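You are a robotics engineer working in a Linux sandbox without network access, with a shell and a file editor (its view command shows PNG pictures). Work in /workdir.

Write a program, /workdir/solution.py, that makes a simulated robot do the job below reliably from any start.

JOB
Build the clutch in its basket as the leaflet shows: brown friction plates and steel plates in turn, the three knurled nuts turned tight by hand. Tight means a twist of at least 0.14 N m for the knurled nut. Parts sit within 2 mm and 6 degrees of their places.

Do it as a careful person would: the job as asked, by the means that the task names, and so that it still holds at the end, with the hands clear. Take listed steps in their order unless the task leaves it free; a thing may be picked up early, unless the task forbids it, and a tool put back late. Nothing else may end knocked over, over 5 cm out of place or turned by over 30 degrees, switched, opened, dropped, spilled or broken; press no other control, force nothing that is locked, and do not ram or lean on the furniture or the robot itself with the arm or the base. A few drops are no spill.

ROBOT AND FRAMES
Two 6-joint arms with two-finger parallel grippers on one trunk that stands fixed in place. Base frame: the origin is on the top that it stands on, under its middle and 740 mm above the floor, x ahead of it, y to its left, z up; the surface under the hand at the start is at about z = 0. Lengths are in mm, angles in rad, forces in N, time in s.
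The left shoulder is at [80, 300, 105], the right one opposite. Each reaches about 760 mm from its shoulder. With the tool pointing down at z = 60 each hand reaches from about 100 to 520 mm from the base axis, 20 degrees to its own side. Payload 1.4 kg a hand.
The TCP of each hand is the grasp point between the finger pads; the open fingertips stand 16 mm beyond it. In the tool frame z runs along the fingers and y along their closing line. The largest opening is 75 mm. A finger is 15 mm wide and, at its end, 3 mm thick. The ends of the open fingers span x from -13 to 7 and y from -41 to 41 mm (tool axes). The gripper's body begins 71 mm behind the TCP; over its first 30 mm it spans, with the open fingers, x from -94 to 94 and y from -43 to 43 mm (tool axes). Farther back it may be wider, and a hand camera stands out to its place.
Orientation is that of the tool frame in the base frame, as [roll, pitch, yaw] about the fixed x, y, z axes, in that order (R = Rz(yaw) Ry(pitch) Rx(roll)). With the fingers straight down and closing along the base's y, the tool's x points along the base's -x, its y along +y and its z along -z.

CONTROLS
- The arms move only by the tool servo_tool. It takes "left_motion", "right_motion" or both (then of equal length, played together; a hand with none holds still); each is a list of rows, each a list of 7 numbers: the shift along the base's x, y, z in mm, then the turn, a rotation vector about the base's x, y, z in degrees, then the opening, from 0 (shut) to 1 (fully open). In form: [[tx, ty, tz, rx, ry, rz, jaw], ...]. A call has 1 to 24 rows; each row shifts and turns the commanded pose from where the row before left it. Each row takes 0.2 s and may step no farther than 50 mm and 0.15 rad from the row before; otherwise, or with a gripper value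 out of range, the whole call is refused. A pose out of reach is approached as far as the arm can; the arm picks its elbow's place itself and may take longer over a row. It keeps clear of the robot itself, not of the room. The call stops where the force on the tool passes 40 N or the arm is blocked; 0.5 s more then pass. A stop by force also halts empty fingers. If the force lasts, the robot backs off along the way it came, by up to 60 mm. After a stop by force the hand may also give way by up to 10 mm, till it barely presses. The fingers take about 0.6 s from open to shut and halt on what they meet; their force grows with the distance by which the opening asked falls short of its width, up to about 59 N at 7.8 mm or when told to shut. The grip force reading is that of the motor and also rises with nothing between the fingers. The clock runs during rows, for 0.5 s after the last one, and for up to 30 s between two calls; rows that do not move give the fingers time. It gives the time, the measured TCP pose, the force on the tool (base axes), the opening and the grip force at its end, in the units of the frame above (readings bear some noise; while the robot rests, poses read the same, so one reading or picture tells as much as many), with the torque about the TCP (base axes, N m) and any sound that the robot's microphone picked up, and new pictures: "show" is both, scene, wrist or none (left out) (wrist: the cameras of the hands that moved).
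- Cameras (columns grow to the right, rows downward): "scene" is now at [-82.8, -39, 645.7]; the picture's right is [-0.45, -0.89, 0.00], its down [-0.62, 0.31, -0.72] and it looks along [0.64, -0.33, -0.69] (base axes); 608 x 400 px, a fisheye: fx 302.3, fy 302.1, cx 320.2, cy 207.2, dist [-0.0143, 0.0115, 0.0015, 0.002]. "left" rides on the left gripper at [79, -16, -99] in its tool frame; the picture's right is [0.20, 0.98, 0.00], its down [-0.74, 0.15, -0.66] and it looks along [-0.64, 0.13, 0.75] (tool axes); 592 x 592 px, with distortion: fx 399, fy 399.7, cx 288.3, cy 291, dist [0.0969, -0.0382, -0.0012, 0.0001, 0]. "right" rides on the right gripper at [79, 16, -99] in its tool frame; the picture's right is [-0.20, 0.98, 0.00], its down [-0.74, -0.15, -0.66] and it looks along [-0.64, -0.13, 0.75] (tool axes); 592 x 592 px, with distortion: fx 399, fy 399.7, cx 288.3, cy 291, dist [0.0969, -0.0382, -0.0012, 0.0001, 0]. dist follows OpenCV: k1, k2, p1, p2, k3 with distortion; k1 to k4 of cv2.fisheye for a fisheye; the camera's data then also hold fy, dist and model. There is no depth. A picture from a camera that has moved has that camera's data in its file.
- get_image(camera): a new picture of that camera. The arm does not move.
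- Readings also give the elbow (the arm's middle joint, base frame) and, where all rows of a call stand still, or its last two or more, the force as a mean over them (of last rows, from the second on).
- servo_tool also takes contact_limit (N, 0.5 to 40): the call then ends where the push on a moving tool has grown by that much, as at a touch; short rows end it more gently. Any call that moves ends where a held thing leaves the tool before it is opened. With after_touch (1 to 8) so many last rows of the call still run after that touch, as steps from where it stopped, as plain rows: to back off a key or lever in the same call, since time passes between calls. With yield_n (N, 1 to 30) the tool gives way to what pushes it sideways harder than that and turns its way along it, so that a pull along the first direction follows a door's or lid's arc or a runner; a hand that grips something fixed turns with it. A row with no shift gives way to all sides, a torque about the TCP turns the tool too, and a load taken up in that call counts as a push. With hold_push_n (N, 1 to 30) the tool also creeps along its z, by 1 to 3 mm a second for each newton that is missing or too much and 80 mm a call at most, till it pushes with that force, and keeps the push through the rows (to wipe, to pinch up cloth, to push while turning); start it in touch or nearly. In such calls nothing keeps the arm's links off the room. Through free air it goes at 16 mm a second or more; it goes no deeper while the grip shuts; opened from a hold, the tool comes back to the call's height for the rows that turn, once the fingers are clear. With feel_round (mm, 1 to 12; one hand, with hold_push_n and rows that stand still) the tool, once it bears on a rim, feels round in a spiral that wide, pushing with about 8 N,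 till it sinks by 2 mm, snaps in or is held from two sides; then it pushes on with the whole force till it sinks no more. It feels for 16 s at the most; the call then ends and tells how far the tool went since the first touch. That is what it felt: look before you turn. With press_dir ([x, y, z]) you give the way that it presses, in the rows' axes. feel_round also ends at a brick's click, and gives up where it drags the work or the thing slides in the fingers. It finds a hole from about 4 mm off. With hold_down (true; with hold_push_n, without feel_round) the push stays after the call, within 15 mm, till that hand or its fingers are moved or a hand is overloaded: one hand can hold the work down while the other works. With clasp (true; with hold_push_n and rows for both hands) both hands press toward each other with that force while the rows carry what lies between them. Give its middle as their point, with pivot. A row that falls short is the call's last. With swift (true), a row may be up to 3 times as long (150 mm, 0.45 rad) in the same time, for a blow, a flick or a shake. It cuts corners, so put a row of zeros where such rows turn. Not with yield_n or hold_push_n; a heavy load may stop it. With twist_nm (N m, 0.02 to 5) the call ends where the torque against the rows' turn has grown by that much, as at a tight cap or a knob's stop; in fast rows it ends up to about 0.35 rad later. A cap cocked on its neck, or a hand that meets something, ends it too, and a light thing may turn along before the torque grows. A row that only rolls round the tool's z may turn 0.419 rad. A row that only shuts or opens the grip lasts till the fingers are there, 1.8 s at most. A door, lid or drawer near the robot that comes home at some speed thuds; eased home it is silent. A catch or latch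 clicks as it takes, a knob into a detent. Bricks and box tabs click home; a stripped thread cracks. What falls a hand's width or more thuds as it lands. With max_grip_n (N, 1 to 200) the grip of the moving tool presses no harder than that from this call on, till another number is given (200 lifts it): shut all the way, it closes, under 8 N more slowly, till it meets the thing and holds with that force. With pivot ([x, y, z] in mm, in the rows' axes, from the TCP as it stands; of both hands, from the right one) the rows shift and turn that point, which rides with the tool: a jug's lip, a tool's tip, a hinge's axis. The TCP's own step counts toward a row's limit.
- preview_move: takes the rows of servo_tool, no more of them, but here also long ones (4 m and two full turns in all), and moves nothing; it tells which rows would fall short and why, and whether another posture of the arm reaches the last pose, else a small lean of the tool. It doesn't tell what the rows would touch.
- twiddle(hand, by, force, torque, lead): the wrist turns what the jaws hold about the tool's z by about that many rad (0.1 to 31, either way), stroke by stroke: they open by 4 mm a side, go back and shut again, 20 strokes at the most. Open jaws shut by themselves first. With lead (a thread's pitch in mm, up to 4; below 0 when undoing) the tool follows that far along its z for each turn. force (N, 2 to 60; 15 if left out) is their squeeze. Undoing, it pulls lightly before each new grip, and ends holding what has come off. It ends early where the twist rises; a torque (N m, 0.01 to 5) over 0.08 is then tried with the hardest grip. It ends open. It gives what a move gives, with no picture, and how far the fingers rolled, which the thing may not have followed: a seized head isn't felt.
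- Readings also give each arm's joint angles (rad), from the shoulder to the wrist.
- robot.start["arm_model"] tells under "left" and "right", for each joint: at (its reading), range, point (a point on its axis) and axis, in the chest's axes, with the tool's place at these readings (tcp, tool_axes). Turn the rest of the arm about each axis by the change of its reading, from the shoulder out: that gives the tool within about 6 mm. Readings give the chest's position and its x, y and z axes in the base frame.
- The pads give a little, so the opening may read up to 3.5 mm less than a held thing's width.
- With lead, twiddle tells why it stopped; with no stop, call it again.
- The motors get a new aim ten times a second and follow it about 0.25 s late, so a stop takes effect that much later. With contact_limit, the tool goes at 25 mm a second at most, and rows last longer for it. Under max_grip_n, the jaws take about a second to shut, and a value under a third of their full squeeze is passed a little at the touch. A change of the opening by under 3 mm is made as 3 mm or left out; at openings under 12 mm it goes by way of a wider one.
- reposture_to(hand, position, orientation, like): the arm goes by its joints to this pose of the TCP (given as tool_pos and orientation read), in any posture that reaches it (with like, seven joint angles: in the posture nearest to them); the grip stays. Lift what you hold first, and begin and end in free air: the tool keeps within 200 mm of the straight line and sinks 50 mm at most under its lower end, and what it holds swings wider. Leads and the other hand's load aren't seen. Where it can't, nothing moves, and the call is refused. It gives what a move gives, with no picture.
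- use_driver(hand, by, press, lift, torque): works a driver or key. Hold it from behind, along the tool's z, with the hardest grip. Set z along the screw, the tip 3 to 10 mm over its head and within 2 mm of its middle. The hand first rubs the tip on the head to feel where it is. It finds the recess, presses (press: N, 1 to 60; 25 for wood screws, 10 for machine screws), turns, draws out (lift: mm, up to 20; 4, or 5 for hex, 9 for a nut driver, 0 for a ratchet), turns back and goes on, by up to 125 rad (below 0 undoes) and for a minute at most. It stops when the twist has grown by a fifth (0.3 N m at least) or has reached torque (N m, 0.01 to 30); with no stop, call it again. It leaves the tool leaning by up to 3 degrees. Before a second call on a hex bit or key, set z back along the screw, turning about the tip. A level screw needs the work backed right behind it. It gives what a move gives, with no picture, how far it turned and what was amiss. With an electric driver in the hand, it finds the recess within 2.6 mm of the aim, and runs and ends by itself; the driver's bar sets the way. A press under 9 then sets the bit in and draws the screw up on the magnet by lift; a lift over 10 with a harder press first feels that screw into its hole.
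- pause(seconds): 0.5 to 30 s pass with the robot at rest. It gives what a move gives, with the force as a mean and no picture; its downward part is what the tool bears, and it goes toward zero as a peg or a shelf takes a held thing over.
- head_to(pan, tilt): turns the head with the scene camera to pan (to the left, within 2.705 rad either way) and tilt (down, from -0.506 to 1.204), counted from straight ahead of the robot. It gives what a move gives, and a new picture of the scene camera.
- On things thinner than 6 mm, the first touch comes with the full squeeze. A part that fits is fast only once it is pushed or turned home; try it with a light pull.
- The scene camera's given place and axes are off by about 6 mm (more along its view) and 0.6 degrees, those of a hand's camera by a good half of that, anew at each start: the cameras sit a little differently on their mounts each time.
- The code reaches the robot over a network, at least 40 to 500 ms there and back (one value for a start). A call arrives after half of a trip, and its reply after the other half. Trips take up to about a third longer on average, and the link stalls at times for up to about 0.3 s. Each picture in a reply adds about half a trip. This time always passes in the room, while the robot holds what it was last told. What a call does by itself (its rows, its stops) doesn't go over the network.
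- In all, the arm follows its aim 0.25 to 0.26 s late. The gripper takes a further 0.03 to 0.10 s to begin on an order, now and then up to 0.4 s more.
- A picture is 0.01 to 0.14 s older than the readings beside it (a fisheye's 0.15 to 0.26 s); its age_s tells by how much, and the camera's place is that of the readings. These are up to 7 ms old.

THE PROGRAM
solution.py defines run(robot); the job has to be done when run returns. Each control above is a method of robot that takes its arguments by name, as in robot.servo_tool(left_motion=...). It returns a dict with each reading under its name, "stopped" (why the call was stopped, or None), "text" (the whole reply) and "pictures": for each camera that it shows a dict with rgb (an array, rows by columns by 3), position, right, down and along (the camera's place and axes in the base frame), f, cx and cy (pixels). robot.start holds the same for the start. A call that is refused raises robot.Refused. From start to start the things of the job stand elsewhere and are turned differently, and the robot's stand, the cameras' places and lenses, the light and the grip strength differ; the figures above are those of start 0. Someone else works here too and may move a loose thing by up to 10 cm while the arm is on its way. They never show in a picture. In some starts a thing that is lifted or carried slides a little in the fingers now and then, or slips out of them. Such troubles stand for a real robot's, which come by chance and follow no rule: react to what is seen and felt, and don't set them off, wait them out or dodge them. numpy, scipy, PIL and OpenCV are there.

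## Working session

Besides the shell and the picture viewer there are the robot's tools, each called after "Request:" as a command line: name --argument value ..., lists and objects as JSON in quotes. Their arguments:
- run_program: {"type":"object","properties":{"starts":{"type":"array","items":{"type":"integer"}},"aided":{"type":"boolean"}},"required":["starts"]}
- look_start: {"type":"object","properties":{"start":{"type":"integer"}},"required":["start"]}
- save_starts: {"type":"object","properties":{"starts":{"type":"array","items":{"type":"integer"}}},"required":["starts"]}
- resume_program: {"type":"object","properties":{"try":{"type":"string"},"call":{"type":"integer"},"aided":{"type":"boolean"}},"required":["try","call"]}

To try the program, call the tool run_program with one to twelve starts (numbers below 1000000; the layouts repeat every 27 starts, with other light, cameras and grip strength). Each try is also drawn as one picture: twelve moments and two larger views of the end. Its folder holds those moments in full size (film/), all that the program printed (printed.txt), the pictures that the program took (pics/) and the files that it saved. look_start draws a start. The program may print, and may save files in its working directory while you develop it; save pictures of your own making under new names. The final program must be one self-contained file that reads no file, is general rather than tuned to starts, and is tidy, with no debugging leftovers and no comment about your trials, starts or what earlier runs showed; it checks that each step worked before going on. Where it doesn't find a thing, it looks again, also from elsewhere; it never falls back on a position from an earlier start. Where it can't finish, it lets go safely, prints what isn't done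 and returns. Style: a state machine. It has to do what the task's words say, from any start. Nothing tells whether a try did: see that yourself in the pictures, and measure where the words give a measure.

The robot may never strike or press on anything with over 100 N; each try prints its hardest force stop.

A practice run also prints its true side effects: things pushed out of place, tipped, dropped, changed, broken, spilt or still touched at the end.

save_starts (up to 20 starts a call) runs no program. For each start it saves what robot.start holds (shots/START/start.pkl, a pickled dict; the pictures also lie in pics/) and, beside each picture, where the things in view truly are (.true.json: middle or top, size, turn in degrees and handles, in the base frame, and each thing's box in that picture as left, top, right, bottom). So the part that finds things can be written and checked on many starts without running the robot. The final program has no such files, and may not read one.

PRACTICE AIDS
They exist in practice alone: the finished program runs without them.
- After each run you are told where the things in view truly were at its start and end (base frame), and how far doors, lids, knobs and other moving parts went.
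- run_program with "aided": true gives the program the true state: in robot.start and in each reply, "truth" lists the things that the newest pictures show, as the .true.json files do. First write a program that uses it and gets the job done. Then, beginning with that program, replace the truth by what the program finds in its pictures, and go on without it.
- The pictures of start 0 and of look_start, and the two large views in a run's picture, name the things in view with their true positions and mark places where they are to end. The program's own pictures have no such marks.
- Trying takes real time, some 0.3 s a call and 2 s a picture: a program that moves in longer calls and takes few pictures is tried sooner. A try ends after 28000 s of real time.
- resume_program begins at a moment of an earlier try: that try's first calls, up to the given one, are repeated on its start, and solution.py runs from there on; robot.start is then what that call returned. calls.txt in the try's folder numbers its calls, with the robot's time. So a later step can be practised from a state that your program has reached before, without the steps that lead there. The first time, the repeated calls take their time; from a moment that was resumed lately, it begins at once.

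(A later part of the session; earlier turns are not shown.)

```bash
cd /workdir && cat src/a_geometry.py src/b_shapes.py src/d_arm.py
```

```text
"""Builds the clutch in its basket: plates, pressure plate, bearing, pin, springs, retainers and nuts.

Everything is reckoned in the frame of the work fixture: the origin on the table under the basket,
x toward the racks, z up. Edge models of the fixture and of the parts are fitted to the pictures;
the fits on the fixture also correct the arms' readings. A state machine finds each part, clears it,
takes it, lines it up over its place by sight, sets it and checks it.
"""
from contextlib import suppress
from copy import copy
from dataclasses import dataclass, field
from itertools import combinations, islice, product

import cv2
import numpy as np
from numpy import cos, pi, radians, sin
from numpy.linalg import LinAlgError, inv, norm
from scipy.spatial import ConvexHull, QhullError, cKDTree

# ---------------------------------------------------------------- geometry

UP = np.array([0.0, 0.0, 1.0])
DOWN = np.diag([-1.0, 1.0, -1.0])


def unit(v):
    v = np.asarray(v, float)
    return v / (norm(v, axis=-1, keepdims=True) + 1e-12)


def rx(a):
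    return np.array([[1, 0, 0], [0, cos(a), -sin(a)], [0, sin(a), cos(a)]])


def ry(a):
    return np.array([[cos(a), 0, sin(a)], [0, 1, 0], [-sin(a), 0, cos(a)]])


def rz(a):
    return np.array([[cos(a), -sin(a), 0], [sin(a), cos(a), 0], [0, 0, 1]])


def rot(v):
    return cv2.Rodrigues(np.array(v, float))[0]


def rotvec(R):
    v = np.array([R[2, 1] - R[1, 2], R[0, 2] - R[2, 0], R[1, 0] - R[0, 1]]) / 2
    c = (np.trace(R) - 1) / 2
    if c < -0.99:
        return cv2.Rodrigues(np.array(R, float))[0].ravel()
    return v * np.arctan2(norm(v), c) / norm(v) if norm(v) > 1e-9 else v


def swing(a, b):
    """The shortest turn that takes direction a to direction b."""
    a, b = unit(a), unit(b)
    axis = np.cross(a, b)
    if norm(axis) < 1e-6 and a @ b < 0:
        return rot(pi * unit(np.cross(a, [0.6, 0.8, 0.01])))
    return rot(unit(axis) * np.arctan2(norm(axis), a @ b))


def pose(R=None, p=(0, 0, 0)):
    T = np.eye(4)
    T[:3, 3] = p
    if R is not None:
        T[:3, :3] = R
    return T


def apply(T, points):
    return np.asarray(points, float) @ T[:3, :3].T + T[:3, 3]


def nudge(T, d):
    """T shifted by d[:3] and turned about its own origin by d[3:]."""
    return pose(rot(d[3:]) @ T[:3, :3], T[:3, 3] + d[:3])


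def gap(A, B):
    """The nudge that takes A to B."""
    return np.r_[B[:3, 3] - A[:3, 3], rotvec(B[:3, :3] @ A[:3, :3].T)]


def lifted(T, height):
    return pose(None, height * UP) @ T


def tilt(T):
    """Degrees between a thing's axis and the vertical."""
    return np.degrees(np.arccos(np.clip(T[2, 2], -1, 1)))


def spread(xy, z, lean, yaw):
    """A pose's covariance from its standard deviations in mm and degrees."""
    return np.diag(np.r_[xy, xy, z, radians([lean, lean, yaw])] ** 2)


def box(xs, ys, zs):
    """Corners of a box; the first four go round its face at zs[0]."""
    round_about = ((0, 0), (1, 0), (1, 1), (0, 1))
    return np.array([(xs[i], ys[j], z) for z in zs for i, j in round_about], float)


def faces(corners):
    return np.unique(ConvexHull(corners).equations.round(3), axis=0)


# ---------------------------------------------------------------- models of the things

class Shape:
    """A solid of turned profiles and convex blocks, with points along the edges that show."""

    def __init__(self, step=1.5):
        self.step = step
        self.points, self.tangents = np.zeros((0, 3)), np.zeros((0, 3))
        self.cones, self.blocks, self.corners, self.skins = [], [], [], {}

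    def edge(self, points, tangents):
        self.points = np.vstack([self.points, points])
        self.tangents = np.vstack([self.tangents, tangents])
        return self

    def circle(self, r, z, at=(0, 0), arc=(0, 360)):
        first, last = radians(arc)
        n = max(4, int(max(r, 3) * (last - first) / self.step))
        a = first + (np.arange(n) + 0.5) * (last - first) / n
        return self.edge(np.c_[at[0] + r * cos(a), at[1] + r * sin(a), 0 * a + z], np.c_[-sin(a), cos(a), 0 * a])

    def line(self, a, b):
        a, b = np.array(a, float), np.array(b, float)
        n = max(1, int(norm(b - a) / self.step + 0.37))
        return self.edge(a + np.outer((np.arange(n) + 0.5) / n, b - a), np.tile(unit(b - a), (n, 1)))

    def lathe(self, profile, rims, at=(0, 0), sides=True):
        """A profile of (r, z) turned about the vertical; rims lists the profile's points that show as edges."""
        for k in rims:
            self.circle(*profile[k], at)
        self.cones += [(*at, *a, *b, sides) for a, b in zip(profile, profile[1:])]
        return self

    def block(self, corners, edges=(), turn=0):
        corners = np.array(corners, float) @ rz(radians(turn)).T
        self.corners.append(corners)
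        self.blocks.append(faces(corners))
        for path in edges:
            for a, b in zip(path, path[1:]):
                self.line(corners[a], corners[b])
        return self

    def outline(self, eye):
        """Edge points and tangents, with the flanks of the turned solids as they show from the eye."""
        points, tangents = [self.points], [self.tangents]
        for x, y, r0, z0, r1, z1, sides in self.cones:
            if not sides or z1 - z0 < 1.4:
                continue
            e = eye[:2] - (x, y)
            k = (r0 + (r1 - r0) * (eye[2] - z0) / (z1 - z0)) / (norm(e) + 1e-9)
            if abs(k) >= 1:
                continue
            n = max(1, int((z1 - z0) / self.step + 0.37))
            for a in np.arctan2(e[1], e[0]) + np.array([-1, 1]) * np.arccos(k):
                low, high = (np.array([x + r * cos(a), y + r * sin(a), z]) for r, z in ((r0 + .02, z0), (r1 + .02, z1)))
                points.append(low + np.outer((np.arange(n) + 0.5) / n, high - low))
                tangents.append(np.tile(unit(high - low), (n, 1)))
        return np.vstack(points), np.vstack(tangents)

    def hides(self, eye, P, grow=-0.15):
        """Which of the points P the solid hides from the eye."""
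        length = norm(eye - P, axis=1)
        D = (eye - P) / length[:, None]
        hidden = np.zeros(len(P), bool)
        with np.errstate(all='ignore'):
            for x, y, r0, z0, r1, z1, _ in self.cones:
                X, Y = P[:, 0] - x, P[:, 1] - y
                if abs(z1 - z0) < 1e-3:
                    t = (z0 - P[:, 2]) / D[:, 2]
                    r = np.hypot(X + t * D[:, 0], Y + t * D[:, 1])
                    hidden |= (t > 0.5) & (t < length) & (r > min(r0, r1)) & (r < max(r0, r1))
                    continue
                slope = (r1 - r0) / (z1 - z0)
                r, w = r0 + slope * (P[:, 2] - z0), slope * D[:, 2]
                a, b = D[:, 0] ** 2 + D[:, 1] ** 2 - w * w, X * D[:, 0] + Y * D[:, 1] - r * w
                root = np.sqrt(b * b - a * (X * X + Y * Y - r * r))
                for t in ((root - b) / a, (-root - b) / a):
                    z = P[:, 2] + t * D[:, 2]
                    hidden |= (t > 0.5) & (t < length) & (z > min(z0, z1)) & (z < max(z0, z1))
            for planes in self.blocks:
                d = planes[:, :3] @ D.T
                t = (grow - planes[:, :3] @ P.T - planes[:, 3:]) / np.where(np.abs(d) < 1e-9, 1e-9, d)
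                hidden |= np.maximum(np.where(d < 0, t, 0).max(0), 0) < np.minimum(np.where(d < 0, 1e9, t).min(0), length)
        return hidden

    def skin(self, step):
        """Points all over the surface, about a step apart."""
        if step not in self.skins:
            points = []
            for x, y, r0, z0, r1, z1, _ in self.cones:
                for t in np.linspace(0, 1, int(np.hypot(r1 - r0, z1 - z0) / step) + 2):
                    r = r0 + t * (r1 - r0)
                    a = np.linspace(0, 2 * pi, int(2 * pi * r / step) + 6, endpoint=False)
                    points.append(np.c_[x + r * cos(a), y + r * sin(a), 0 * a + z0 + t * (z1 - z0)])
            for corners in self.corners:
                for a, b, c in corners[ConvexHull(corners).simplices]:
                    n = int(max(norm(a - b), norm(b - c), norm(c - a)) / step) + 2
                    s, t = (g.ravel() for g in np.meshgrid(*[np.linspace(0, 1, n)] * 2))
                    points.append((a + np.outer(s, b - a) + np.outer(t, c - a))[s + t < 1.0001])
            points = np.vstack(points)
            self.skins[step] = points[np.unique((points / (0.6 * step)).round(), axis=0, return_index=True)[1]]
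        return self.skins[step]

    def size(self):
        """Centre and radius of a ball round the solid."""
        if 'ball' not in self.skins:
            points = self.skin(8)
            centre = (points.min(0) + points.max(0)) / 2
            self.skins['ball'] = centre, norm(points - centre, axis=1).max() + 2
        return self.skins['ball']


POSTS = [rz(k * 2 * pi / 3) @ [26.45, 0, 0] for k in range(3)]
HUB_TOP, STUD_TOP, STACK_FLOOR = 57.45, 102.0, 36.5
PITCH = 1.0                     # of the studs' thread


def base_shape():
    s = Shape().block(box((-67.85, 67.85), (-67.85, 67.85), (7, 0)), [(0, 1, 2, 3, 0)])
    for at in product((-60.4, 60.4), repeat=2):
        s.circle(4.2, 7.3, at)
    return s


def basket_shape():
    s = Shape().lathe([(63.5, 7), (63.5, 19), (58, 19), (58, 24), (0, 24)], (), sides=False)
    s.lathe([(51, 35.5), (51, STACK_FLOOR), (34.1, STACK_FLOOR), (34.1, 54.5), (32, HUB_TOP), (0, HUB_TOP)],
            (1, 3, 4), sides=False)
    levels = ((52.5, 8.93, 24), (57.55, 8.93, 24), (52.5, 8.93, 57.8), (57.55, 8.93, 57.8),
              (55.15, 14.65, 62), (57.55, 14.65, 62))
    for k, side in product(range(6), (1, -1)):
        corners = []
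        for r, half_slot, z in levels:
            a = pi / 6 - np.arcsin(half_slot / r)
            corners += [(r, 0, z), (r * cos(a), side * r * sin(a), z)]
        s.block(corners, [(1, 5, 9, 11, 7, 3), (4, 5, 7), (8, 9), (10, 11)], 60 * k)
    spline = [(r, y, z) for z in (STACK_FLOOR, 53.75) for r in (33.1, 37.8) for y in (-4.5, 4.5)]
    spline += [(r, y, HUB_TOP) for r in (33.5, 31.5) for y in (-0.6, 0.6)]
    for k in range(12):
        s.block(spline, [(2, 6, 8), (3, 7, 9), (6, 7), (2, 3)], 15 + 30 * k)
    for post in POSTS:
        s.lathe([(5, HUB_TOP), (5, 86.5), (3, 88.5), (3, 101.3), (2.3, STUD_TOP), (0, STUD_TOP)], (0, 1, 4), post[:2])
    return s


def stand_shape():
    s = Shape(2).lathe([(24, 0), (24, 3), (0, 3)], (1,)).circle(3, 3.2)
    for k in range(3):
        s.block(box((20, 55), (-3, 3), (12, 0)), [(0, 1, 2, 3, 0), (1, 5), (2, 6)], 120 * k)
    return s


def rack_shape():
    s = Shape(3).block(box((-22, 22), (-150, 150), (12, 0)), [(0, 1, 2, 3, 0)])
    for at in product((-16, 16), (-144, 144)):
        s.circle(2.7, 12.2, at)
    return s


def friction_shape():
    s = Shape().lathe([(51, -1.5), (51, 1.5), (38.5, 1.5), (38.5, -1.5), (51, -1.5)], ())
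    s.circle(50.3, 1.5).circle(39, 1.5)
    for k in range(6):
        s.block(box((50.4, 57.5), (-7.75, 7.75), (1.5, -1.5)), [(0, 1, 2, 3)], 30 + 60 * k)
    for k in range(24):
        R = rz(radians(15 * k + 0.9))
        s.line(R @ [39, 0, 1.5], R @ [50.3, 0, 1.5])
    return s


def steel_shape():
    s = Shape().lathe([(51, -1), (51, 1), (38.5, 1), (38.5, -1), (51, -1)], (0, 1))
    tooth = [(r, y, z) for z in (1, -1) for r, y in ((38.3, 3.65), (35, 3.25), (35, -3.25), (38.3, -3.65))]
    for k in range(12):
        s.circle(38.5, 1, arc=(30 * k + 5.4, 30 * k + 24.6)).block(tooth, [(0, 1, 2, 3)], 30 * k)
    return s


def pressure_shape():
    s = Shape().lathe([(0, -10), (51, -10), (51, -4), (15.7, -4), (15.7, 10), (14.3, 10), (13.3, 9), (13.3, 5), (0, 5)],
                      (1, 2, 3, 4, 5))
    for post in POSTS:
        s.circle(5.55, -4, post[:2])
    return s


def finger_shape(width):
    sections = ((16, -5, 7, 0, 2.8), (-10.5, -27.6, 6.6, 0.7, 7.7), (-35, -50.1, 6.9, 2.4, 17.6), (-50, -68, 7, 1.4, 24.5),
                (-71, -94, 7, 0, 24.5))
    s = Shape(1)
    for side in (1, -1):
        rings = [box((x0, x1), side * (width / 2 + np.array([y0, y1])), (z,)) for z, x0, x1, y0, y1 in sections]
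        for k, edges in enumerate(([(4, 0, 1, 2, 6)], [(0, 4), (2, 6)], [], [])):
            s.block(np.vstack(rings[k:k + 2]), edges)
    return s


def turned(profile, rims):
    return Shape(0.8).lathe(profile, rims)


@dataclass(eq=False)
class Kind:
    """A kind of part. Its origin is its middle, its z the axis that points up once it is built in."""
    name: str
    count: int
    shape: Shape
    radius: float
    half: float                 # half of its height
    colour: str
    bites: tuple                # how far below its top the fingertips reach, best first
    waist: tuple = None         # radius and middle height of the band that the fingers hold
    fold: int = 0               # degrees after which it looks the same again; 0 if it is round
    either_way: bool = True     # the same when upside down


FRICTION = Kind('friction plate', 4, friction_shape(), 51, 1.5, 'brown', (5.5, 2.6), fold=60)
STEEL = Kind('steel plate', 3, steel_shape(), 51, 1, 'metal', (5, 1.7), fold=30)
PRESSURE = Kind('pressure plate', 1, pressure_shape(), 51, 10, 'metal', (10, 7), (15.7, 4), 120, False)
BEARING = Kind('release bearing', 1, turned(
    [(4.9, -5), (12.3, -5), (13, -4.4), (13, 4.4), (12.9, 5), (10.6, 5), (7.3, 5), (4.9, 5), (4.9, -5)], (0, 1, 4, 5, 6, 7))
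    .circle(10.6, -5).circle(7.3, -5), 13, 5, 'metal', (5.5, 7.5, 3.8), (13, 0))
PIN = Kind('lifter pin', 1, turned(
    [(0, -10.25), (4.55, -10.25), (4.55, -1.25), (7.5, -1.25), (7.5, 9.2), (6, 10.25), (0, 10.25)], (1, 3, 5)),
    7.5, 10.25, 'grey', (9, 6), (7.5, 4), either_way=False)
SPRING = Kind('spring', 3, turned(
    [(5.7, -14), (8.25, -14), (8.1, -13), (8.1, 13), (8.4, 14), (5.7, 14), (5.7, -14)], (0, 1, 4, 5)),
    8.5, 14, 'red', (11, 7), (8.5, 5))
RETAINER = Kind('spring retainer', 3, turned(
    [(4.05, -2), (9.3, -2), (9.8, -1.6), (9.8, 1.6), (9.95, 2), (4.05, 2), (3.3, 0.8), (3.3, -0.8), (4.05, -2)], (0, 1, 4, 5)),
    10, 2, 'grey', (6.5, 3.6), (10, 0))
NUT = Kind('knurled nut', 3, turned(
    [(4.1, -7), (5.6, -7), (5.6, -3.9), (9.4, -3.9), (9.85, -3.3), (9.85, 6.4), (9.6, 7), (3, 7), (3, -5.9), (4.1, -7)],
    (1, 3, 6, 7, 8)), 10, 7, 'yellow', (9.5, 6), (10, 2), either_way=False)
PLATES = (FRICTION, STEEL, PRESSURE)
SMALL = (BEARING, PIN, SPRING, RETAINER, NUT)

BASE, BASKET, STAND, RACK = base_shape(), basket_shape(), stand_shape(), rack_shape()
STANDS = list(product((-110, 30), (-305, -165, 165, 305)))
FIXED = ([(BASE, pose())] + [(STAND, pose(None, (x, y, 0))) for x, y in STANDS]
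         + [(RACK, pose(None, (135, y, 0))) for y in (-240, 240)])
POCKETS = {NUT: [(135, -y, 10) for y in (115, 165, 215)], RETAINER: [(135, y, 20) for y in (115, 165, 215)]}

# The bench that the fixture is screwed to, and what stands on it.
BENCH = np.array([(-360, -700), (420, 700)])
WALL = Shape().block(box((415, 440), (-760, 760), (0, 500)))
BINS = Shape().block(box((226, 405), (-625, -398), (0, 78)))
LEAFLET = Shape(5).block([(x, y, z) for x, z in ((0, 0), (134, 265), (193, 0)) for y in (-210, 210)], [(0, 1, 3, 2, 0)])
POLE = Shape().lathe([(52, 0), (52, 12), (32, 12), (32, 620), (0, 620)], ())
ARM_PLATE = Shape().block(box((-38, 38), (-104, 104), (0, 5)))
ARM_FOOT = Shape().lathe([(45, 0), (45, 110), (0, 110)], ())
ARM_COLUMN = Shape().lathe([(45, 0), (45, 70), (68, 140), (68, 420), (0, 420)], ())


@dataclass(eq=False)
class Part:
    kind: Kind
    T: np.ndarray
    sure: float = 0.0           # pixels to a millimetre in the best picture that its model has fitted
    view: np.ndarray = None     # the camera's pose in the last picture that showed it
    score: float = 0.0          # how well its model fitted there
    built: bool = False
    tries: int = 0              # how often something has gone wrong with it
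    balked: bool = False        # it would not go into its place as it was held
    moves: int = 0              # how often it has been put down
    barred: list = field(default_factory=list)   # tool poses that have failed on it

    @property
    def p(self):
        return self.T[:3, 3]


# ---------------------------------------------------------------- the arms

# The joints' ranges, less a nearly straight elbow, which the arm follows poorly, and a turn toward the trunk.
LOWEST = np.array([-2.583, -1.536, 0.52, -1.536, 0.035, -2.059])
HIGHEST = np.array([1.9, 2.059, 3.054, 1.536, 3.107, 2.059])
OPEN = 75.0
ROWS = 24

# An arm's errors: its stand (6), its joints' zeros (6), their sag (3), its hand (6), and what changes from place to place (6).
ERROR_SIZES = np.r_[12, 12, 8, radians([0.7, 0.7, 1.2]), radians([2.5] * 6), radians([0.5] * 3),
                    2, 2, 2, radians([0.6] * 3), 0.8, 0.8, 0.8, radians([0.25] * 3)]
LOCAL = slice(21, 27)


class Arm:
    """One arm: its kinematics, what has been learnt of their errors, and its moves."""

    def __init__(self, robot, hand):
        self.robot, self.hand, self.sign = robot, hand, 1 if hand == 'right' else -1
        self.foot = np.array([60.0, -300 * self.sign, 105])
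        self.stand = pose()         # the robot's base frame in the fixture's frame
        self.errors, self.cov = np.zeros(27), np.diag(ERROR_SIZES ** 2)
        self.mount = None           # the camera in the tool frame
        self.calibrated = False
        self.jaw = OPEN
        self.q = self.cut_short = None
        self.refused = []           # postures that the robot has stopped short of
        self.read(robot.start)
        self.aim = self.reading     # where the commands so far would bring the tool, as it is read

    # -- the arm as it is read

    def chain(self, q):
        """The places of shoulder, elbow and both wrist joints, and the tool's pose, in the base frame."""
        R = rz(self.sign * q[0])
        joints = [self.foot + R @ [20, 0, 0]]
        for angle, link in zip(q[1:4], ([0, 0, 264], [-60, 0, 245], [0, 0, 74])):
            R = R @ ry(angle)
            joints.append(joints[-1] + R @ link)
        R = R @ rx(self.sign * (q[4] - pi / 2)) @ rz(self.sign * q[5])
        return np.array(joints), pose(R, joints[-1] + R @ [44, 0, 166.3])

    def angles(self, T):
        """Joint angles for a tool pose in the base frame; beyond reach the elbow comes out straight."""
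        R = T[:3, :3]
        wrist = T[:3, 3] - R @ [44, 0, 166.3] - self.foot
        azimuth = np.arctan2(wrist[1], wrist[0])
        local = rz(-azimuth) @ R
        lean, pitch = -np.arcsin(np.clip(local[1, 2], -1, 1)), np.arctan2(local[0, 2], local[2, 2]) % (2 * pi)
        rest = rx(-lean) @ ry(-pitch) @ local
        u, v = np.hypot(*wrist[:2]) - 20 - 74 * sin(pitch), wrist[2] - 74 * cos(pitch)
        forearm = np.hypot(60, 245)
        bend = np.arccos(np.clip((u * u + v * v - 264 ** 2 - forearm ** 2) / (2 * 264 * forearm), -1, 1))
        shoulder = np.arctan2(u, v) - np.arctan2(forearm * sin(bend), 264 + forearm * cos(bend))
        elbow = bend + np.arctan2(60, 245)
        return np.array([self.sign * azimuth, shoulder, elbow, pitch - shoulder - elbow,
                         pi / 2 + self.sign * lean, self.sign * np.arctan2(rest[1, 0], rest[0, 0])])

    def read(self, reply):
        roll, pitch, yaw = reply[self.hand + '_orientation']
        reading = pose(rz(yaw) @ ry(pitch) @ rx(roll), reply[self.hand + '_tool_pos'])
        if self.q is not None:
            self.forget(norm(gap(self.reading, reading) * [1, 1, 1, 150, 150, 150]))
        self.reading, self.q = reading, self.angles(reading)
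        self.width, self.force = reply[self.hand + '_width'], np.array(reply[self.hand + '_ft_force'])
        self.twist = -reading[:3, 2] @ reply[self.hand + '_moment']
        return reply

    # -- the arm as it truly stands

    @staticmethod
    def bent(q, errors):
        """How far the joints truly stand from their readings."""
        hand, forearm, upper_arm = 150 * sin(q[1:4].sum()), 250 * sin(q[1] + q[2] - 0.24), 264 * sin(q[1])
        levers = np.array([upper_arm + forearm + hand, forearm + hand, hand]) / 400
        return errors[6:12] + np.r_[0, errors[12:15] * levers, 0, 0]

    def ends(self, errors):
        return nudge(self.stand, errors[:6]), nudge(pose(), errors[15:21] + errors[LOCAL])

    def tool(self, q=None, errors=None):
        """The tool's true pose at the readings q."""
        q, errors = self.q if q is None else q, self.errors if errors is None else errors
        stand, hand = self.ends(errors)
        return stand @ self.chain(q + self.bent(q, errors))[1] @ hand

    def joints(self, q):
        return apply(self.ends(self.errors)[0], self.chain(q + self.bent(q, self.errors))[0])

    def base(self):
        return apply(self.ends(self.errors)[0], self.foot)

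    def solve(self, T, margin=0.04):
        """The readings at which the tool truly has the pose T, or None."""
        stand, hand = self.ends(self.errors)
        true = self.angles(inv(stand) @ T @ inv(hand))
        q = true - self.bent(true - self.bent(true, self.errors), self.errors)
        within = np.all(q > LOWEST + margin) and np.all(q < HIGHEST - margin) and true[2] > 0.27
        return q if within else None

    def facing(self, p, pitch=0, roll=0):
        """A tool pose at p, leaning away from the arm's base by pitch degrees."""
        out = np.asarray(p, float) - self.base()
        return pose(rz(np.arctan2(out[1], out[0])) @ ry(-radians(pitch)) @ rz(radians(roll)) @ DOWN, p)

    def forget(self, travel):
        """What was learnt for one place fades as the arm moves on."""
        fade = np.ones(27)
        fade[LOCAL] = np.exp(-0.03 - travel / 120) if travel > 0.3 else 1
        self.errors = self.errors * fade
        self.cov = self.cov * np.outer(fade, fade) + np.diag((1 - fade ** 2) * ERROR_SIZES ** 2)

    def sensitivity(self):
        """How each error moves the fixture as the hand's camera sees it."""
        back = inv(self.tool())
        return np.array([gap(pose(), self.tool(errors=self.errors + 1e-4 * e) @ back) for e in np.eye(27)]).T / -1e-4

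    def learn(self, J, fit):
        """Takes in where a picture shows the fixture."""
        S, gain, info = J @ self.cov @ J.T, self.cov @ J.T, 0.05 * fit.info
        self.errors = self.errors + gain @ np.linalg.solve(S, gap(pose(), fit.T))
        self.cov = self.cov - gain @ info @ inv(S @ info + np.eye(6)) @ gain.T
        self.cov = (self.cov + self.cov.T) / 2

    # -- moves

    def play(self, path, trust=0.35, **options):
        """Runs through the joint readings in path, a row for each; with no path it stands still for a row.

        The joints trail their command. A share (trust) of what they then lack is taken as lasting, and is
        made up for in the next move.
        """
        poses = [self.chain(q)[1] for q in path] or [self.aim]
        while True:
            part, poses = poses[:ROWS], poses[ROWS:]
            steps = [gap(a, b) for a, b in zip([self.aim] + part, part)]
            rows = [[*map(float, np.r_[d[:3], np.degrees(d[3:])]), self.jaw / OPEN] for d in steps]
            reply = self.read(self.robot.servo_tool(**{self.hand + '_motion': rows}, **options))
            self.cut_short = reply['stopped'] or next((str(reply[k]) for k in reply if 'out of reach' in k), None)
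            self.aim = self.reading if self.cut_short else part[-1]
            if self.cut_short or not poses:
                self.aim = nudge(self.aim, trust * gap(self.aim, self.reading))
                return reply

    def between(self, a, b, step, turn=0.138):
        """Joint readings from a to b, so that the tool steps no farther than step (mm) and turn (rad)."""
        poses = [self.chain(a + t * (b - a))[1] for t in np.linspace(0, 1, 9)]
        steps = np.array([gap(A, B) for A, B in zip(poses, poses[1:])])
        n = int(max(8 * norm(steps[:, :3], axis=1).max() / step, 8 * norm(steps[:, 3:], axis=1).max() / turn,
                    250 * abs(b[2] - a[2]) / step)) + 1
        return [a + (b - a) * (k + 1) / n for k in range(n)]

    def follow(self, route, step=42, **options):
        """Goes through the joint readings of a route."""
        legs = zip([self.angles(self.aim)] + route, route)
        return self.play([q for a, b in legs for q in self.between(a, b, step)], **options)

    def glide(self, *goals, step=12, **options):
        """Goes in straight lines through true poses."""
        start, route = self.tool(self.angles(self.aim)), []
        for goal in goals:
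            d = gap(start, goal)
            n = int(max(norm(d[:3]) / step, norm(d[3:]) / 0.12)) + 1
            route += [self.solve(nudge(start, d * (k + 1) / n), -0.01) for k in range(n)]
            start = goal
        if route[-1] is None:
            raise Trouble('the %s arm cannot reach that far' % self.hand)
        return self.follow([q for q in route if q is not None], **options)

    def settle(self, goal, sideways, upward, tries=3):
        """Works off what the soft joints leave between the tool and its goal."""
        for _ in range(tries):
            d = gap(goal, self.tool())
            if norm(d[:2]) < sideways and abs(d[2]) < upward and norm(d[3:]) < radians(1):
                break
            self.aim = nudge(self.aim, 0.5 * gap(self.aim, self.reading))
            self.glide(goal)

    def grip(self, width, **options):
        self.jaw = float(np.clip(width, 0, OPEN))
        return self.play([], 0, **options)


class Trouble(Exception):
    """A step did not work."""


class NoWay(Trouble):
    """There is no free way to a posture."""
```

```bash
cd /workdir && cat src/e_plan.py
```

```text
# ---------------------------------------------------------------- room to move

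FINGER = finger_shape(0)
BODY = box((-94, 10), (-45, 45), (-71, -180))
CAMERA = np.array([79.0, 0, -99])
FLIP = pose(rx(pi))
SPANS = np.linspace(0, 1, 10)[:, None]
HOVER = 45.0
SIGHT = 440.0                   # how far a hand's camera makes out the parts


def camera_body(sign):
    axes = np.array([[-0.2 * sign, 0.98, 0], [-0.74, -0.15 * sign, -0.66], [-0.64, -0.13 * sign, 0.75]])
    return np.vstack([box((-20, 20), (-18, 22), (0, -24)) @ axes + CAMERA + [0, 16 * sign, 0],
                      box((8, 12), (-20, 20), (-90, -150))])


HAND_CORNERS = {sign: [BODY, camera_body(sign)] for sign in (1, -1)}
HAND_FACES = {sign: [faces(c) for c in corners] for sign, corners in HAND_CORNERS.items()}


def outside(hulls, P):
    """How far each point lies outside the nearest of some convex hulls."""
    return np.min([(planes[:, :3] @ P.T + planes[:, 3:]).max(0) for planes in hulls], axis=0)


def finger_room(P, narrow, wide):
    """How far each point (tool frame) is from the fingers as they go from one opening to another."""
    y = np.abs(P[:, 1]) - narrow / 2
    y = np.where(y < 1.4, y, np.maximum(y - (wide - narrow) / 2, 1.4))
    return outside(FINGER.blocks[:4], np.c_[P[:, 0], y, P[:, 2]])


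def meets_itself(arm, q):
    """Whether the arm is at the end of a joint's range, or its hand too near its own foot, upper arm or trunk."""
    joints, T = arm.chain(q)
    if np.any(q < LOWEST - 0.01) or np.any(q > HIGHEST + 0.01) or (joints[3] - arm.foot) @ rz(arm.sign * q[0])[:, 0] < 75:
        return True
    if any(apart(q, refused) < 35 for refused in arm.refused):
        return True
    if norm(joints[3, :2]) < 240:
        trunk = np.outer(joints[3, 2] - 150 + 200 * SPANS, UP)
        if norm(joints[3, :2]) < 115 or outside(HAND_FACES[arm.sign], apply(inv(T), trunk)).min() < 80:
            return True
    if norm((T[:3, 3] - arm.foot)[:2]) > 250:
        return False
    foot, upper_arm = (apply(inv(T), P) for P in (arm.foot - SPANS * 105 * UP, joints[0] + SPANS * (joints[1] - joints[0])))
    body, camera = ([planes] for planes in HAND_FACES[arm.sign])
    gaps = (outside(body, np.vstack([foot, upper_arm])).min() - 65, outside(camera, foot).min() - 46,
            outside(camera, upper_arm).min() - 42, finger_room(foot, 60, 60).min() - 76)
    return min(gaps) < 0


class Space:
    """Points on all that an arm must keep clear of; they lie close together round the place of work."""

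    def __init__(self, solids, work=None):
        clouds = []
        for shape, T in solids:
            centre, radius = shape.size()
            step, pad = (15, 7) if radius > 170 else (7, 1.5)
            P = apply(T, shape.skin(step))
            if work is not None and radius <= 170 and norm(apply(T, centre) - work) < radius + 70:
                fine = apply(T, shape.skin(2))
                fine = fine[(norm(fine - work, axis=1) < 70) & (fine[:, 2] > work[2] - 20)]
                clouds.append(np.c_[fine, np.zeros(len(fine))])
                P = P[norm(P - work, axis=1) > 66]
            clouds.append(np.c_[P, np.full(len(P), pad)])
        cloud = np.vstack(clouds)
        self.points, self.pads = cloud[cloud[:, 2] > 0.5, :3], cloud[cloud[:, 2] > 0.5, 3]
        self.tree = cKDTree(self.points)
        self.tall = cKDTree(self.points[self.points[:, 2] > 60])

    def near(self, T, centre, radius):
        found = self.tree.query_ball_point(apply(T, centre), radius)
        return apply(inv(T), self.points[found]), self.pads[found]

    def room(self, arm, q, narrow, wide):
        return -50.0 if meets_itself(arm, q) else self.clearance(arm, q, narrow, wide)

    def clearance(self, arm, q, narrow, wide, load=None):
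        """How near the arm comes to anything at the readings q, with its fingers between two openings."""
        T, joints = arm.tool(q), arm.joints(q)
        links = [a + SPANS * (b - a) for a, b in zip(joints, joints[1:])]
        rooms = [apply(T, np.vstack(HAND_CORNERS[arm.sign]))[:, 2].min() - 1,
                 apply(T, box((-5, 7), (-wide / 2 - 2.8, wide / 2 + 2.8), (16,)))[:, 2].min() + 2.5,
                 self.tall.query(np.vstack(links), distance_upper_bound=120)[0].min() - 50]
        P, pads = self.near(T, [-20, 0, -20], 105)
        if len(P):
            rooms.append((finger_room(P, narrow, wide) - pads).min())
        P, pads = self.near(T, [0, 0, -120], 150)
        if len(P):
            rooms.append((outside(HAND_FACES[arm.sign], P) - pads).min() - 3)
        if load is not None:
            kind, held = load
            P, pads = self.near(T @ held, [0, 0, 0], kind.radius + 50)
            rooms.append((T @ held)[2, 3] - kind.half - kind.radius * sin(radians(tilt(T @ held))))
            rooms.append(norm((T @ held)[:3, 3] - arm.base()) - kind.radius - 55)
            if len(P):
                reach = kind.radius + (6.5 if kind is FRICTION else 0)
                rooms.append((np.maximum(norm(P[:, :2], axis=1) - reach, np.abs(P[:, 2]) - kind.half) - pads).min())
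        return min(rooms)

    def clear(self, arm, q, p):
        """Whether the hand's camera has a free line of sight to p."""
        eye = (arm.tool(q) @ arm.mount)[:3, 3]
        line = eye + np.outer(np.linspace(0, 1 - 70 / norm(p - eye), 25), p - eye)
        return self.tree.query(line)[0].min() > 14

    def route(self, arm, goal, load=None):
        """Joint readings that lead from where the arm is to the goal, clear of everything."""
        def room(q):
            return self.clearance(arm, q, *sorted((arm.width, arm.width if load else arm.jaw)), load)

        def free(a, b):
            """Near its ends a route may be as cramped as they are."""
            for q in arm.between(a, b, 20):
                need = min([margin] + [spare - 1.5 + 0.12 * apart(q, end) for end, spare in ends])
                if room(q) < need or (meets_itself(arm, q) and min(apart(q, start), apart(q, goal)) > 50):
                    return False
            return True

        start = arm.q
        ends = [(start, room(start)), (goal, room(goal))]
        ways = [[]] + [[raised(arm, start, h), raised(arm, goal, h)] for h in (30, 60, 100, 150)]
        ways += [[raised(arm, start, h), folded(start[0]), folded(goal[0]), raised(arm, goal, k)]
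                 for h, k in product((60, 0), repeat=2)]
        for margin in (22, 9):
            for way in ways:
                if all(free(a, b) for a, b in zip([start] + way, way + [goal])):
                    return way + [goal]
            way = explore(start, goal, free)
            if way:
                return way
        raise NoWay('the %s arm finds no free way' % arm.hand)


def apart(a, b):
    """About how many millimetres lie between two postures."""
    return norm((a - b) * [400, 400, 300, 200, 200, 80], axis=-1)


def explore(start, goal, free):
    """Grows trees of free moves, of all joints or of a few, from both ends till they meet.

    Gives the postures after the start, or None.
    """
    rng, trees = np.random.default_rng(1), ([[start]], [[goal]])
    for k in range(700):
        turn = rng.uniform(min(start[0], goal[0]) - 0.5, max(start[0], goal[0]) + 0.5)
        aim = folded(turn) + rng.normal(size=6) * [0, 0.45, 0.45, 0.25, 0.15, 0.9] + rng.uniform() * np.array([0, 0.7, -0.4, -0.3, 0, 0])
        tree, other = trees[k % 2], trees[1 - k % 2]
        way = min(tree, key=lambda w: apart(w[-1], aim))
        aim = np.where(rng.uniform(size=6) < rng.choice([0, 0.6]), way[-1] + 1e-6, aim)
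        q = way[-1] + (aim - way[-1]) * min(1, rng.uniform(40, 200) / apart(aim, way[-1]))
        if not free(way[-1], q):
            continue
        tree.append(way + [q])
        back = min(other, key=lambda w: apart(w[-1], q))
        if free(q, back[-1]):
            way, short = (tree[-1] + back[::-1])[::-1 if k % 2 else 1], []
            while len(way) > 1:
                way = way[next((n for n in range(len(way) - 1, 1, -1) if free(way[0], way[n])), 1):]
                short.append(way[0])
            return short
    return None


def folded(turn):
    """Joint readings with the hand drawn in, high over the table."""
    return np.array([turn, -0.55, 1.85, 1.42, pi / 2, 0.0])


def raised(arm, q, height):
    """Joint readings with the fingertips that much higher. Near full stretch the elbow keeps its bend, and the tool leans."""
    tool = arm.tool(q)
    straight = arm.solve(lifted(tool, height)) if q[2] > 0.85 else None
    if straight is not None:
        return straight
    tip = apply(tool, 14 * UP) - arm.base()
    lean = height / max(norm(tip[:2]) - 20, 150)
    return q + [0, -lean, 0, min(-lean * (tip[2] + height / 2) / 250, HIGHEST[3] - q[3]), 0, 0]


def viewpoints(arm, space, p, distances, rolls, margin):
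    """Joint readings at which the hand's camera sees p in front of the fingers; the near and steep ones first."""
    sight = arm.mount[:3, :3] @ unit([0, -0.33, 1])
    options = []
    for pitch, roll, distance in product(range(-36, 61, 12), rolls, distances):
        R = arm.facing(p, pitch, roll)[:3, :3]
        cost = abs(pitch + 10) + abs(roll) / 5 + distance / 2 + 150 * max((R @ sight)[2] + 0.7, 0)
        options.append((cost, pose(R, p - R @ (arm.mount[:3, 3] + distance * sight))))
    for _, tool in sorted(options, key=lambda o: o[0]):
        q = arm.solve(tool, 0.08)
        if q is not None and space.room(arm, q, OPEN, OPEN) > margin and space.clear(arm, q, p):
            yield q


def covered(arm, q, P):
    """Which points the hand's camera would see well at the readings q."""
    X = apply(inv(arm.tool(q) @ arm.mount), P)
    u, v = (X[:, :2] / np.maximum(X[:, 2:], 1)).T
    beside_fingers = (np.abs(u) < 0.6) & (v > -0.6) & (v < -0.12)
    return (norm(X, axis=1) < SIGHT - 60) & (beside_fingers | ((np.abs(u) < 0.24) & (np.abs(v) < 0.25)))


def outlooks(arm, space, cells, variant):
    """Joint readings that have stretches of the given cells in view; each variant views them in another way."""
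    distance, rolls = ((290, (0, 45, -45, 100, -100)), (240, (50, -50, 105, -105)), (260, (-75, 75, 20)))[variant % 3]
    cells = cells[norm((cells - arm.base())[:, :2], axis=1) < 780]
    places = cells[np.unique(cells[:, :2] // 70, axis=0, return_index=True)[1]]
    return [q for p in places for q in islice(viewpoints(arm, space, p, [distance], rolls, 25), 1)]


# ---------------------------------------------------------------- grips

@dataclass(eq=False)
class Grip:
    held: np.ndarray            # the part's pose in the tool frame
    width: float                # the opening on the part
    loose: float                # the opening that just frees it
    cost: float = 0.0
    sink: float = 0.5           # how much deeper the tool is sent; for a shallow bite, onto what bears the part

    @property
    def slant(self):
        """Degrees between the tool and the part's axis."""
        return 180 - tilt(self.held)

    @property
    def squeeze(self):
        return OPEN if self.loose < self.width else 0.0


def grips(kind):
    """The ways to hold a kind of part: round its waist, a ring from inside or by its wall, a lying part by its ends."""
    if kind.waist:
        turns = range(0, kind.fold, 10) if kind.fold else [0]
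        spots = [(a, 0, 2 * kind.waist[0], 2 * kind.waist[0] + 9, 0) for a in turns]
    elif kind is FRICTION:
        spots = [(a, 0, 69, 61, 0) for a in range(0, 60, 10)] + [(0, y, 19, 28, 2) for y in (-48, 48)]
    else:
        spots = [(0, y, 16, 25, 0) for y in (-43, 43)]
    widest = 50 if kind in PLATES else 90 if kind.either_way else 175
    slants = [s for a in [0, 8, 15, 22, 30, 36, 41, 45, 49, 53, 60, 75, 90, 105, 120, 128, 135, 142, 150, 165] if a <= widest
              for s in {a, -a}]
    found = []
    for slant, (rank, bite), (turn, y, width, loose, cost) in product(slants, enumerate(kind.bites), spots):
        if kind is FRICTION:
            if not y and abs(slant) > (0 if rank else 15):
                continue
            cost += rank * (0.5 if y else 7.5)
        R, upside_down = ry(-radians(slant)) @ DOWN, abs(slant) > 100
        pad = np.array([0.5 + np.clip(4.2 * sin(radians(slant)), -3, 3) * (-1 if upside_down else 1), 0, 12.3])
        corners = ((np.array([[-5, 0, 16], [7, 0, 16]]) - pad) @ R.T)[:, 2]
        height = kind.half - bite - corners.min()
        if upside_down:
            height = kind.half - 2 - 1.5 * rank - corners.max()
        elif abs(slant) > 55:
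            height, pad = kind.waist[1] + 2 * rank, pad - [0, 0, 1]
        tool = pose(rz(radians(turn))) @ pose(R, np.array([0, y, height]) - R @ pad)
        if kind in PLATES:
            cost += 25 * max(0.45 - unit(apply(tool, CAMERA))[2], 0)
        found.append(Grip(inv(tool), width, loose, cost + 1.5 * rank, 2.0 if bite < 3.7 else 0.5))
    for depth in (11.5, 13.5) if kind in (BEARING, PIN, NUT) else ():
        found.append(Grip(pose(rx(pi / 2), (1, 0, depth)), 2 * kind.half, 2 * kind.half + 9, depth))
    return found


GRIPS = {kind: grips(kind) for kind in PLATES + SMALL}


def likenesses(kind, T, toward):
    """The poses in which a part looks as it does at T. A round one's begin with the x axis level, or toward a bearing."""
    found = []
    for S in [T, T @ FLIP] if kind.either_way else [T]:
        if kind.either_way and S[2, 2] < -0.5:
            continue
        if not kind.fold:
            level = np.cross(UP, S[:3, 2]) if 8 < tilt(S) < 172 else np.cross(UP, toward)
            local = S[:3, :3].T @ level
            S = S @ pose(rz(np.arctan2(local[1], local[0]) - pi / 2))
        found += [S @ pose(rz(radians(a))) for a in range(0, 360, kind.fold or 15)]
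    return found


@dataclass
class Goal:
    """Where a part is to be let go."""
    T: np.ndarray
    entry: float = 0.0          # how much higher it first meets something
    hover: float = HOVER        # how much higher it is clear of everything
    fall: float = 0.0           # how much higher it may be let go
    cost: float = 0.0
    seat: bool = False          # its place in the clutch, not a spot on the table


@dataclass
class Plan:
    cost: float
    arm: Arm
    grip: Grip
    take: np.ndarray            # the part's pose as it is taken
    goal: Goal
    put: np.ndarray             # the part's pose as it is let go


def posture_cost(arm, q):
    near_limit = np.maximum(0.2 - np.minimum(q - LOWEST, HIGHEST - q), 0)
    return 0.5 * q[5] ** 2 + 2 * (q[4] - pi / 2) ** 2 + 40 * (near_limit ** 2).sum() + 50 * max(0.9 - q[2], 0) ** 2


def cramped(room):
    return np.inf if room < 0.3 else 0.6 * max(4 - room, 0) ** 2


def screwing(arm, nut, held, step=0.1, angle=4.2, margin=0.05):
    """Joint readings, about step rad apart, that screw a held nut down from its pose by an angle, or as far as the arm can."""
    path, back = [], inv(held)
    for a in np.linspace(0, angle, round(angle / step) + 1):
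        q = arm.solve(nut @ pose(rz(-a), (0, 0, -PITCH * a / (2 * pi))) @ back, margin)
        if q is None or (path and abs(q[5] - path[-1][5]) > 1):
            break
        path.append(q)
    return path


class Stroke:
    """The way in which an arm turns a nut farthest at a time: the grip, the turn to begin with and the angle."""

    def __init__(self, arm, p):
        def steps(held, turn):
            return len(screwing(arm, pose(turn, p), held, 0.15)) - 1

        options = product([g for g in GRIPS[NUT] if g.slant < 16 and not g.cost], map(rz, np.arange(0, 2 * pi, 0.15)))
        grip, self.turn = max(options, key=lambda o: steps(lifted(o[0].held, 1.5), o[1]) - o[0].slant / 4)
        self.arm, self.held = arm, lifted(grip.held, 1.5)
        self.angle = 0.15 * max(steps(self.held, self.turn), 0)

    def path(self, p, step):
        """The joint readings for a nut whose middle is at p."""
        path = screwing(self.arm, pose(self.turn, p), self.held, step, self.angle, -0.03)
        if len(path) < 2:
            raise Trouble('the arm cannot turn the nut')
        return path


def best_put(arm, kind, grip, goal, space):
    """The cost and the pose of the best way to let a gripped part go at a goal."""
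    options = []
    for T in likenesses(kind, goal.T, goal.T[:3, 3] - arm.base()):
        tool = T @ inv(grip.held)
        q = arm.solve(tool) if tool[2, 2] < -0.45 else None
        if q is not None and (not goal.seat or arm.solve(lifted(tool, goal.hover), 0.02) is not None):
            short = max(12 - len(screwing(arm, T, grip.held, 0.25)), 0) if goal.seat and kind is NUT else 0
            options.append((posture_cost(arm, q) + 0.3 * short ** 2, T))
    best = np.inf, None
    for cost, T in sorted(options, key=lambda o: o[0])[:10]:
        for fall in np.arange(0, goal.fall + 0.1, 1.5):
            q = arm.solve(lifted(T @ inv(grip.held), fall))
            if cost + 0.5 * fall >= best[0] or q is None:
                break
            room = space.room(arm, q, *sorted((grip.width, grip.loose))) + (1.5 if goal.fall else 0)
            if cost + 0.5 * fall + cramped(room) < best[0]:
                best = cost + 0.5 * fall + cramped(room), lifted(T, fall)
    return best


def make_plan(arm, part, goals, solids, bound=np.inf):
    """The cheapest way for an arm to bring a part to one of the goals, if one is cheaper than bound."""
    kind, here = part.kind, Space(solids, part.p)
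    poses = likenesses(kind, part.T, part.p - arm.base())
    own = kind.shape.skin(2)
    options = []
    for grip in GRIPS[kind]:
        least = grip.cost + min(goal.cost + slant_cost(kind, grip, goal) for goal in goals)
        for T in poses if least < bound else []:
            tool = T @ inv(grip.held)
            q = arm.solve(tool, 0.02) if tool[2, 2] < -0.5 and abs(tool[2, 1]) < 0.5 else None
            if q is not None and all(norm(gap(tool, bad) / [4, 4, 2, .2, .2, .2]) > 1 for bad in part.barred):
                cost = posture_cost(arm, q) + 5 * (1 + tool[2, 2]) + 12 * tool[2, 1] ** 2
                options.append((least + cost, grip.cost + cost, grip, T, q))
    best, puts, spaces = None, {}, {}
    for least, cost, grip, T, q in sorted(options, key=lambda o: o[0]):
        if least >= bound:
            break
        if puts.get(grip, (0,))[0] + cost >= bound:
            continue
        if kind in PLATES and finger_room(apply(grip.held, own), grip.loose, grip.loose).min() < 1.5:
            puts[grip] = np.inf, None, None
            continue
        openings = sorted((grip.width, grip.loose))
        cost += cramped(here.room(arm, q, *openings))
        if cost >= bound or min(here.room(arm, raised(arm, q, h), *openings) for h in (12, 28, HOVER)) < 0.3:
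            continue
        if grip not in puts:
            puts[grip] = np.inf, None, None
            for k, goal in enumerate(goals):
                extra = goal.cost + slant_cost(kind, grip, goal)
                if extra < min(puts[grip][0], bound):
                    if k not in spaces:
                        spaces[k] = Space(solids, goal.T[:3, 3])
                    put_cost, put = best_put(arm, kind, grip, goal, spaces[k])
                    if put_cost + extra < puts[grip][0]:
                        puts[grip] = put_cost + extra, goal, put
        if cost + puts[grip][0] < bound:
            bound = cost + puts[grip][0]
            best = Plan(bound, arm, grip, T, *puts[grip][1:])
    return best


def slant_cost(kind, grip, goal):
    """Parts go into the clutch best with the tool along their axis; a nut has to be turned that way."""
    if not goal.seat:
        return grip.slant / 40 if tilt(goal.T) < 45 else 0
    if grip.slant > (16 if kind is NUT else 42):
        return np.inf
    return grip.slant / (1 if kind is NUT else 10 if kind in (FRICTION, STEEL) else 4)


def renew(plan, part, solids):
    """Fits a plan to where its part has been seen since; tells whether the plan still holds."""
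    arm, grip = plan.arm, plan.grip
    take = min(likenesses(part.kind, part.T, part.p - arm.base()), key=lambda T: norm(gap(plan.take, T)[3:]))
    if not part.kind.fold:
        take = pose(swing(plan.take[:3, 2], take[:3, 2]) @ plan.take[:3, :3], part.p)
    q, d = arm.solve(take @ inv(grip.held), 0.0), gap(plan.take, take)
    if q is None or norm(d[:3]) > 14 or norm(d[3:]) > radians(12):
        return False
    plan.take, space = take, Space(solids, part.p)
    return min(space.room(arm, raised(arm, q, h), *sorted((grip.width, grip.loose))) for h in (0, 12, 28)) > 0


def raking(arm, part, solids):
    """How the shut fingertips, set down behind a part's top, draw it toward the arm.

    Gives their first and last pose and the part's way, or None. A part on its side rolls along under the fingers,
    so they begin that much farther behind it; were it to get out under their tips, it would spring away.
    """
    space, skin = Space(solids, part.p), apply(part.T, part.kind.shape.skin(2))
    inward, riding = (arm.base() - part.p) * [1, 1, 0], skin + UP * (16 if part.kind in PLATES else 3.5)
    rolls = part.kind in SMALL and 60 < tilt(part.T) < 120
    across = rolls * unit(np.cross(UP, part.T[:3, 2]))
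    strokes, margins = ((45, 30, 23, 17, 12, 7), (9, 6, 3)) if rolls else ((130, 80, 45, 20), (10, 6, 2, -3))
    options = []
    for angle in radians(np.arange(-60, 61, 15)):
        way = rz(angle) @ unit(inward)
        gaps = np.array([space.tree.query(riding + s * way)[0].min() for s in range(0, 140, 5)])
        free = 5 * np.argmax(np.r_[gaps < min(2.5, gaps[0] - 0.5), True]) - 12
        lengths = {min(length, free) for length in strokes if free > 10}
        askew = abs(way @ across) * norm(np.cross(way, across))
        for share, pitch, roll, beyond, length in product((1, 0.5, 0), (44, 50, 56, 59, 62, 65), (90, -90), margins, lengths):
            gain = min(length * cos(angle), max(norm(inward) - 590, 30))
            cost = 60 * askew - 3 * gain + 300 * (beyond < 6) if rolls else 50 * abs(angle) * (1.3 - share) - 0.7 * gain
            options.append((cost - 5 * beyond + abs(pitch - 52) + length / 20, share * angle, pitch, roll, beyond, length * way))
    for need, (_, turn, pitch, roll, beyond, way) in product((2, -1), sorted(options, key=lambda o: o[0])):
        R, out, slope = rz(turn) @ arm.facing(part.p, pitch, roll)[:3, :3], rz(turn) @ -unit(inward), np.tan(radians(80 - pitch))
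        ahead, beside = (skin - part.p) @ out, (skin - part.p) @ np.cross(UP, out)
        k = np.argmax(np.where((ahead < 20) & (np.abs(beside) < 7), skin[:, 2] + slope * ahead, -99))
        edge, slip = np.r_[(part.p + ahead[k] * out)[:2], skin[k, 2]], across * (across @ way)
        behind = beyond - slip @ out
        if rolls and (slope * behind > edge[2] or not -0.7 * behind < slip @ R[:, 0] < 6):
            continue
        first, last = (pose(R, edge + beyond * out + shift - np.clip(slope * depth, 0, edge[2]) * UP
                            - R @ [-2, -2.8 * np.sign(R[2, 1]), 16]) for shift, depth in ((-slip, behind), (way, beyond)))
        path = [arm.solve(first + share * (last - first), 0.0) for share in np.linspace(0, 1, 7)]
        if all(q is not None and space.room(arm, q, 0, 0) > need for q in path):
            return first, last, way
    return None
```

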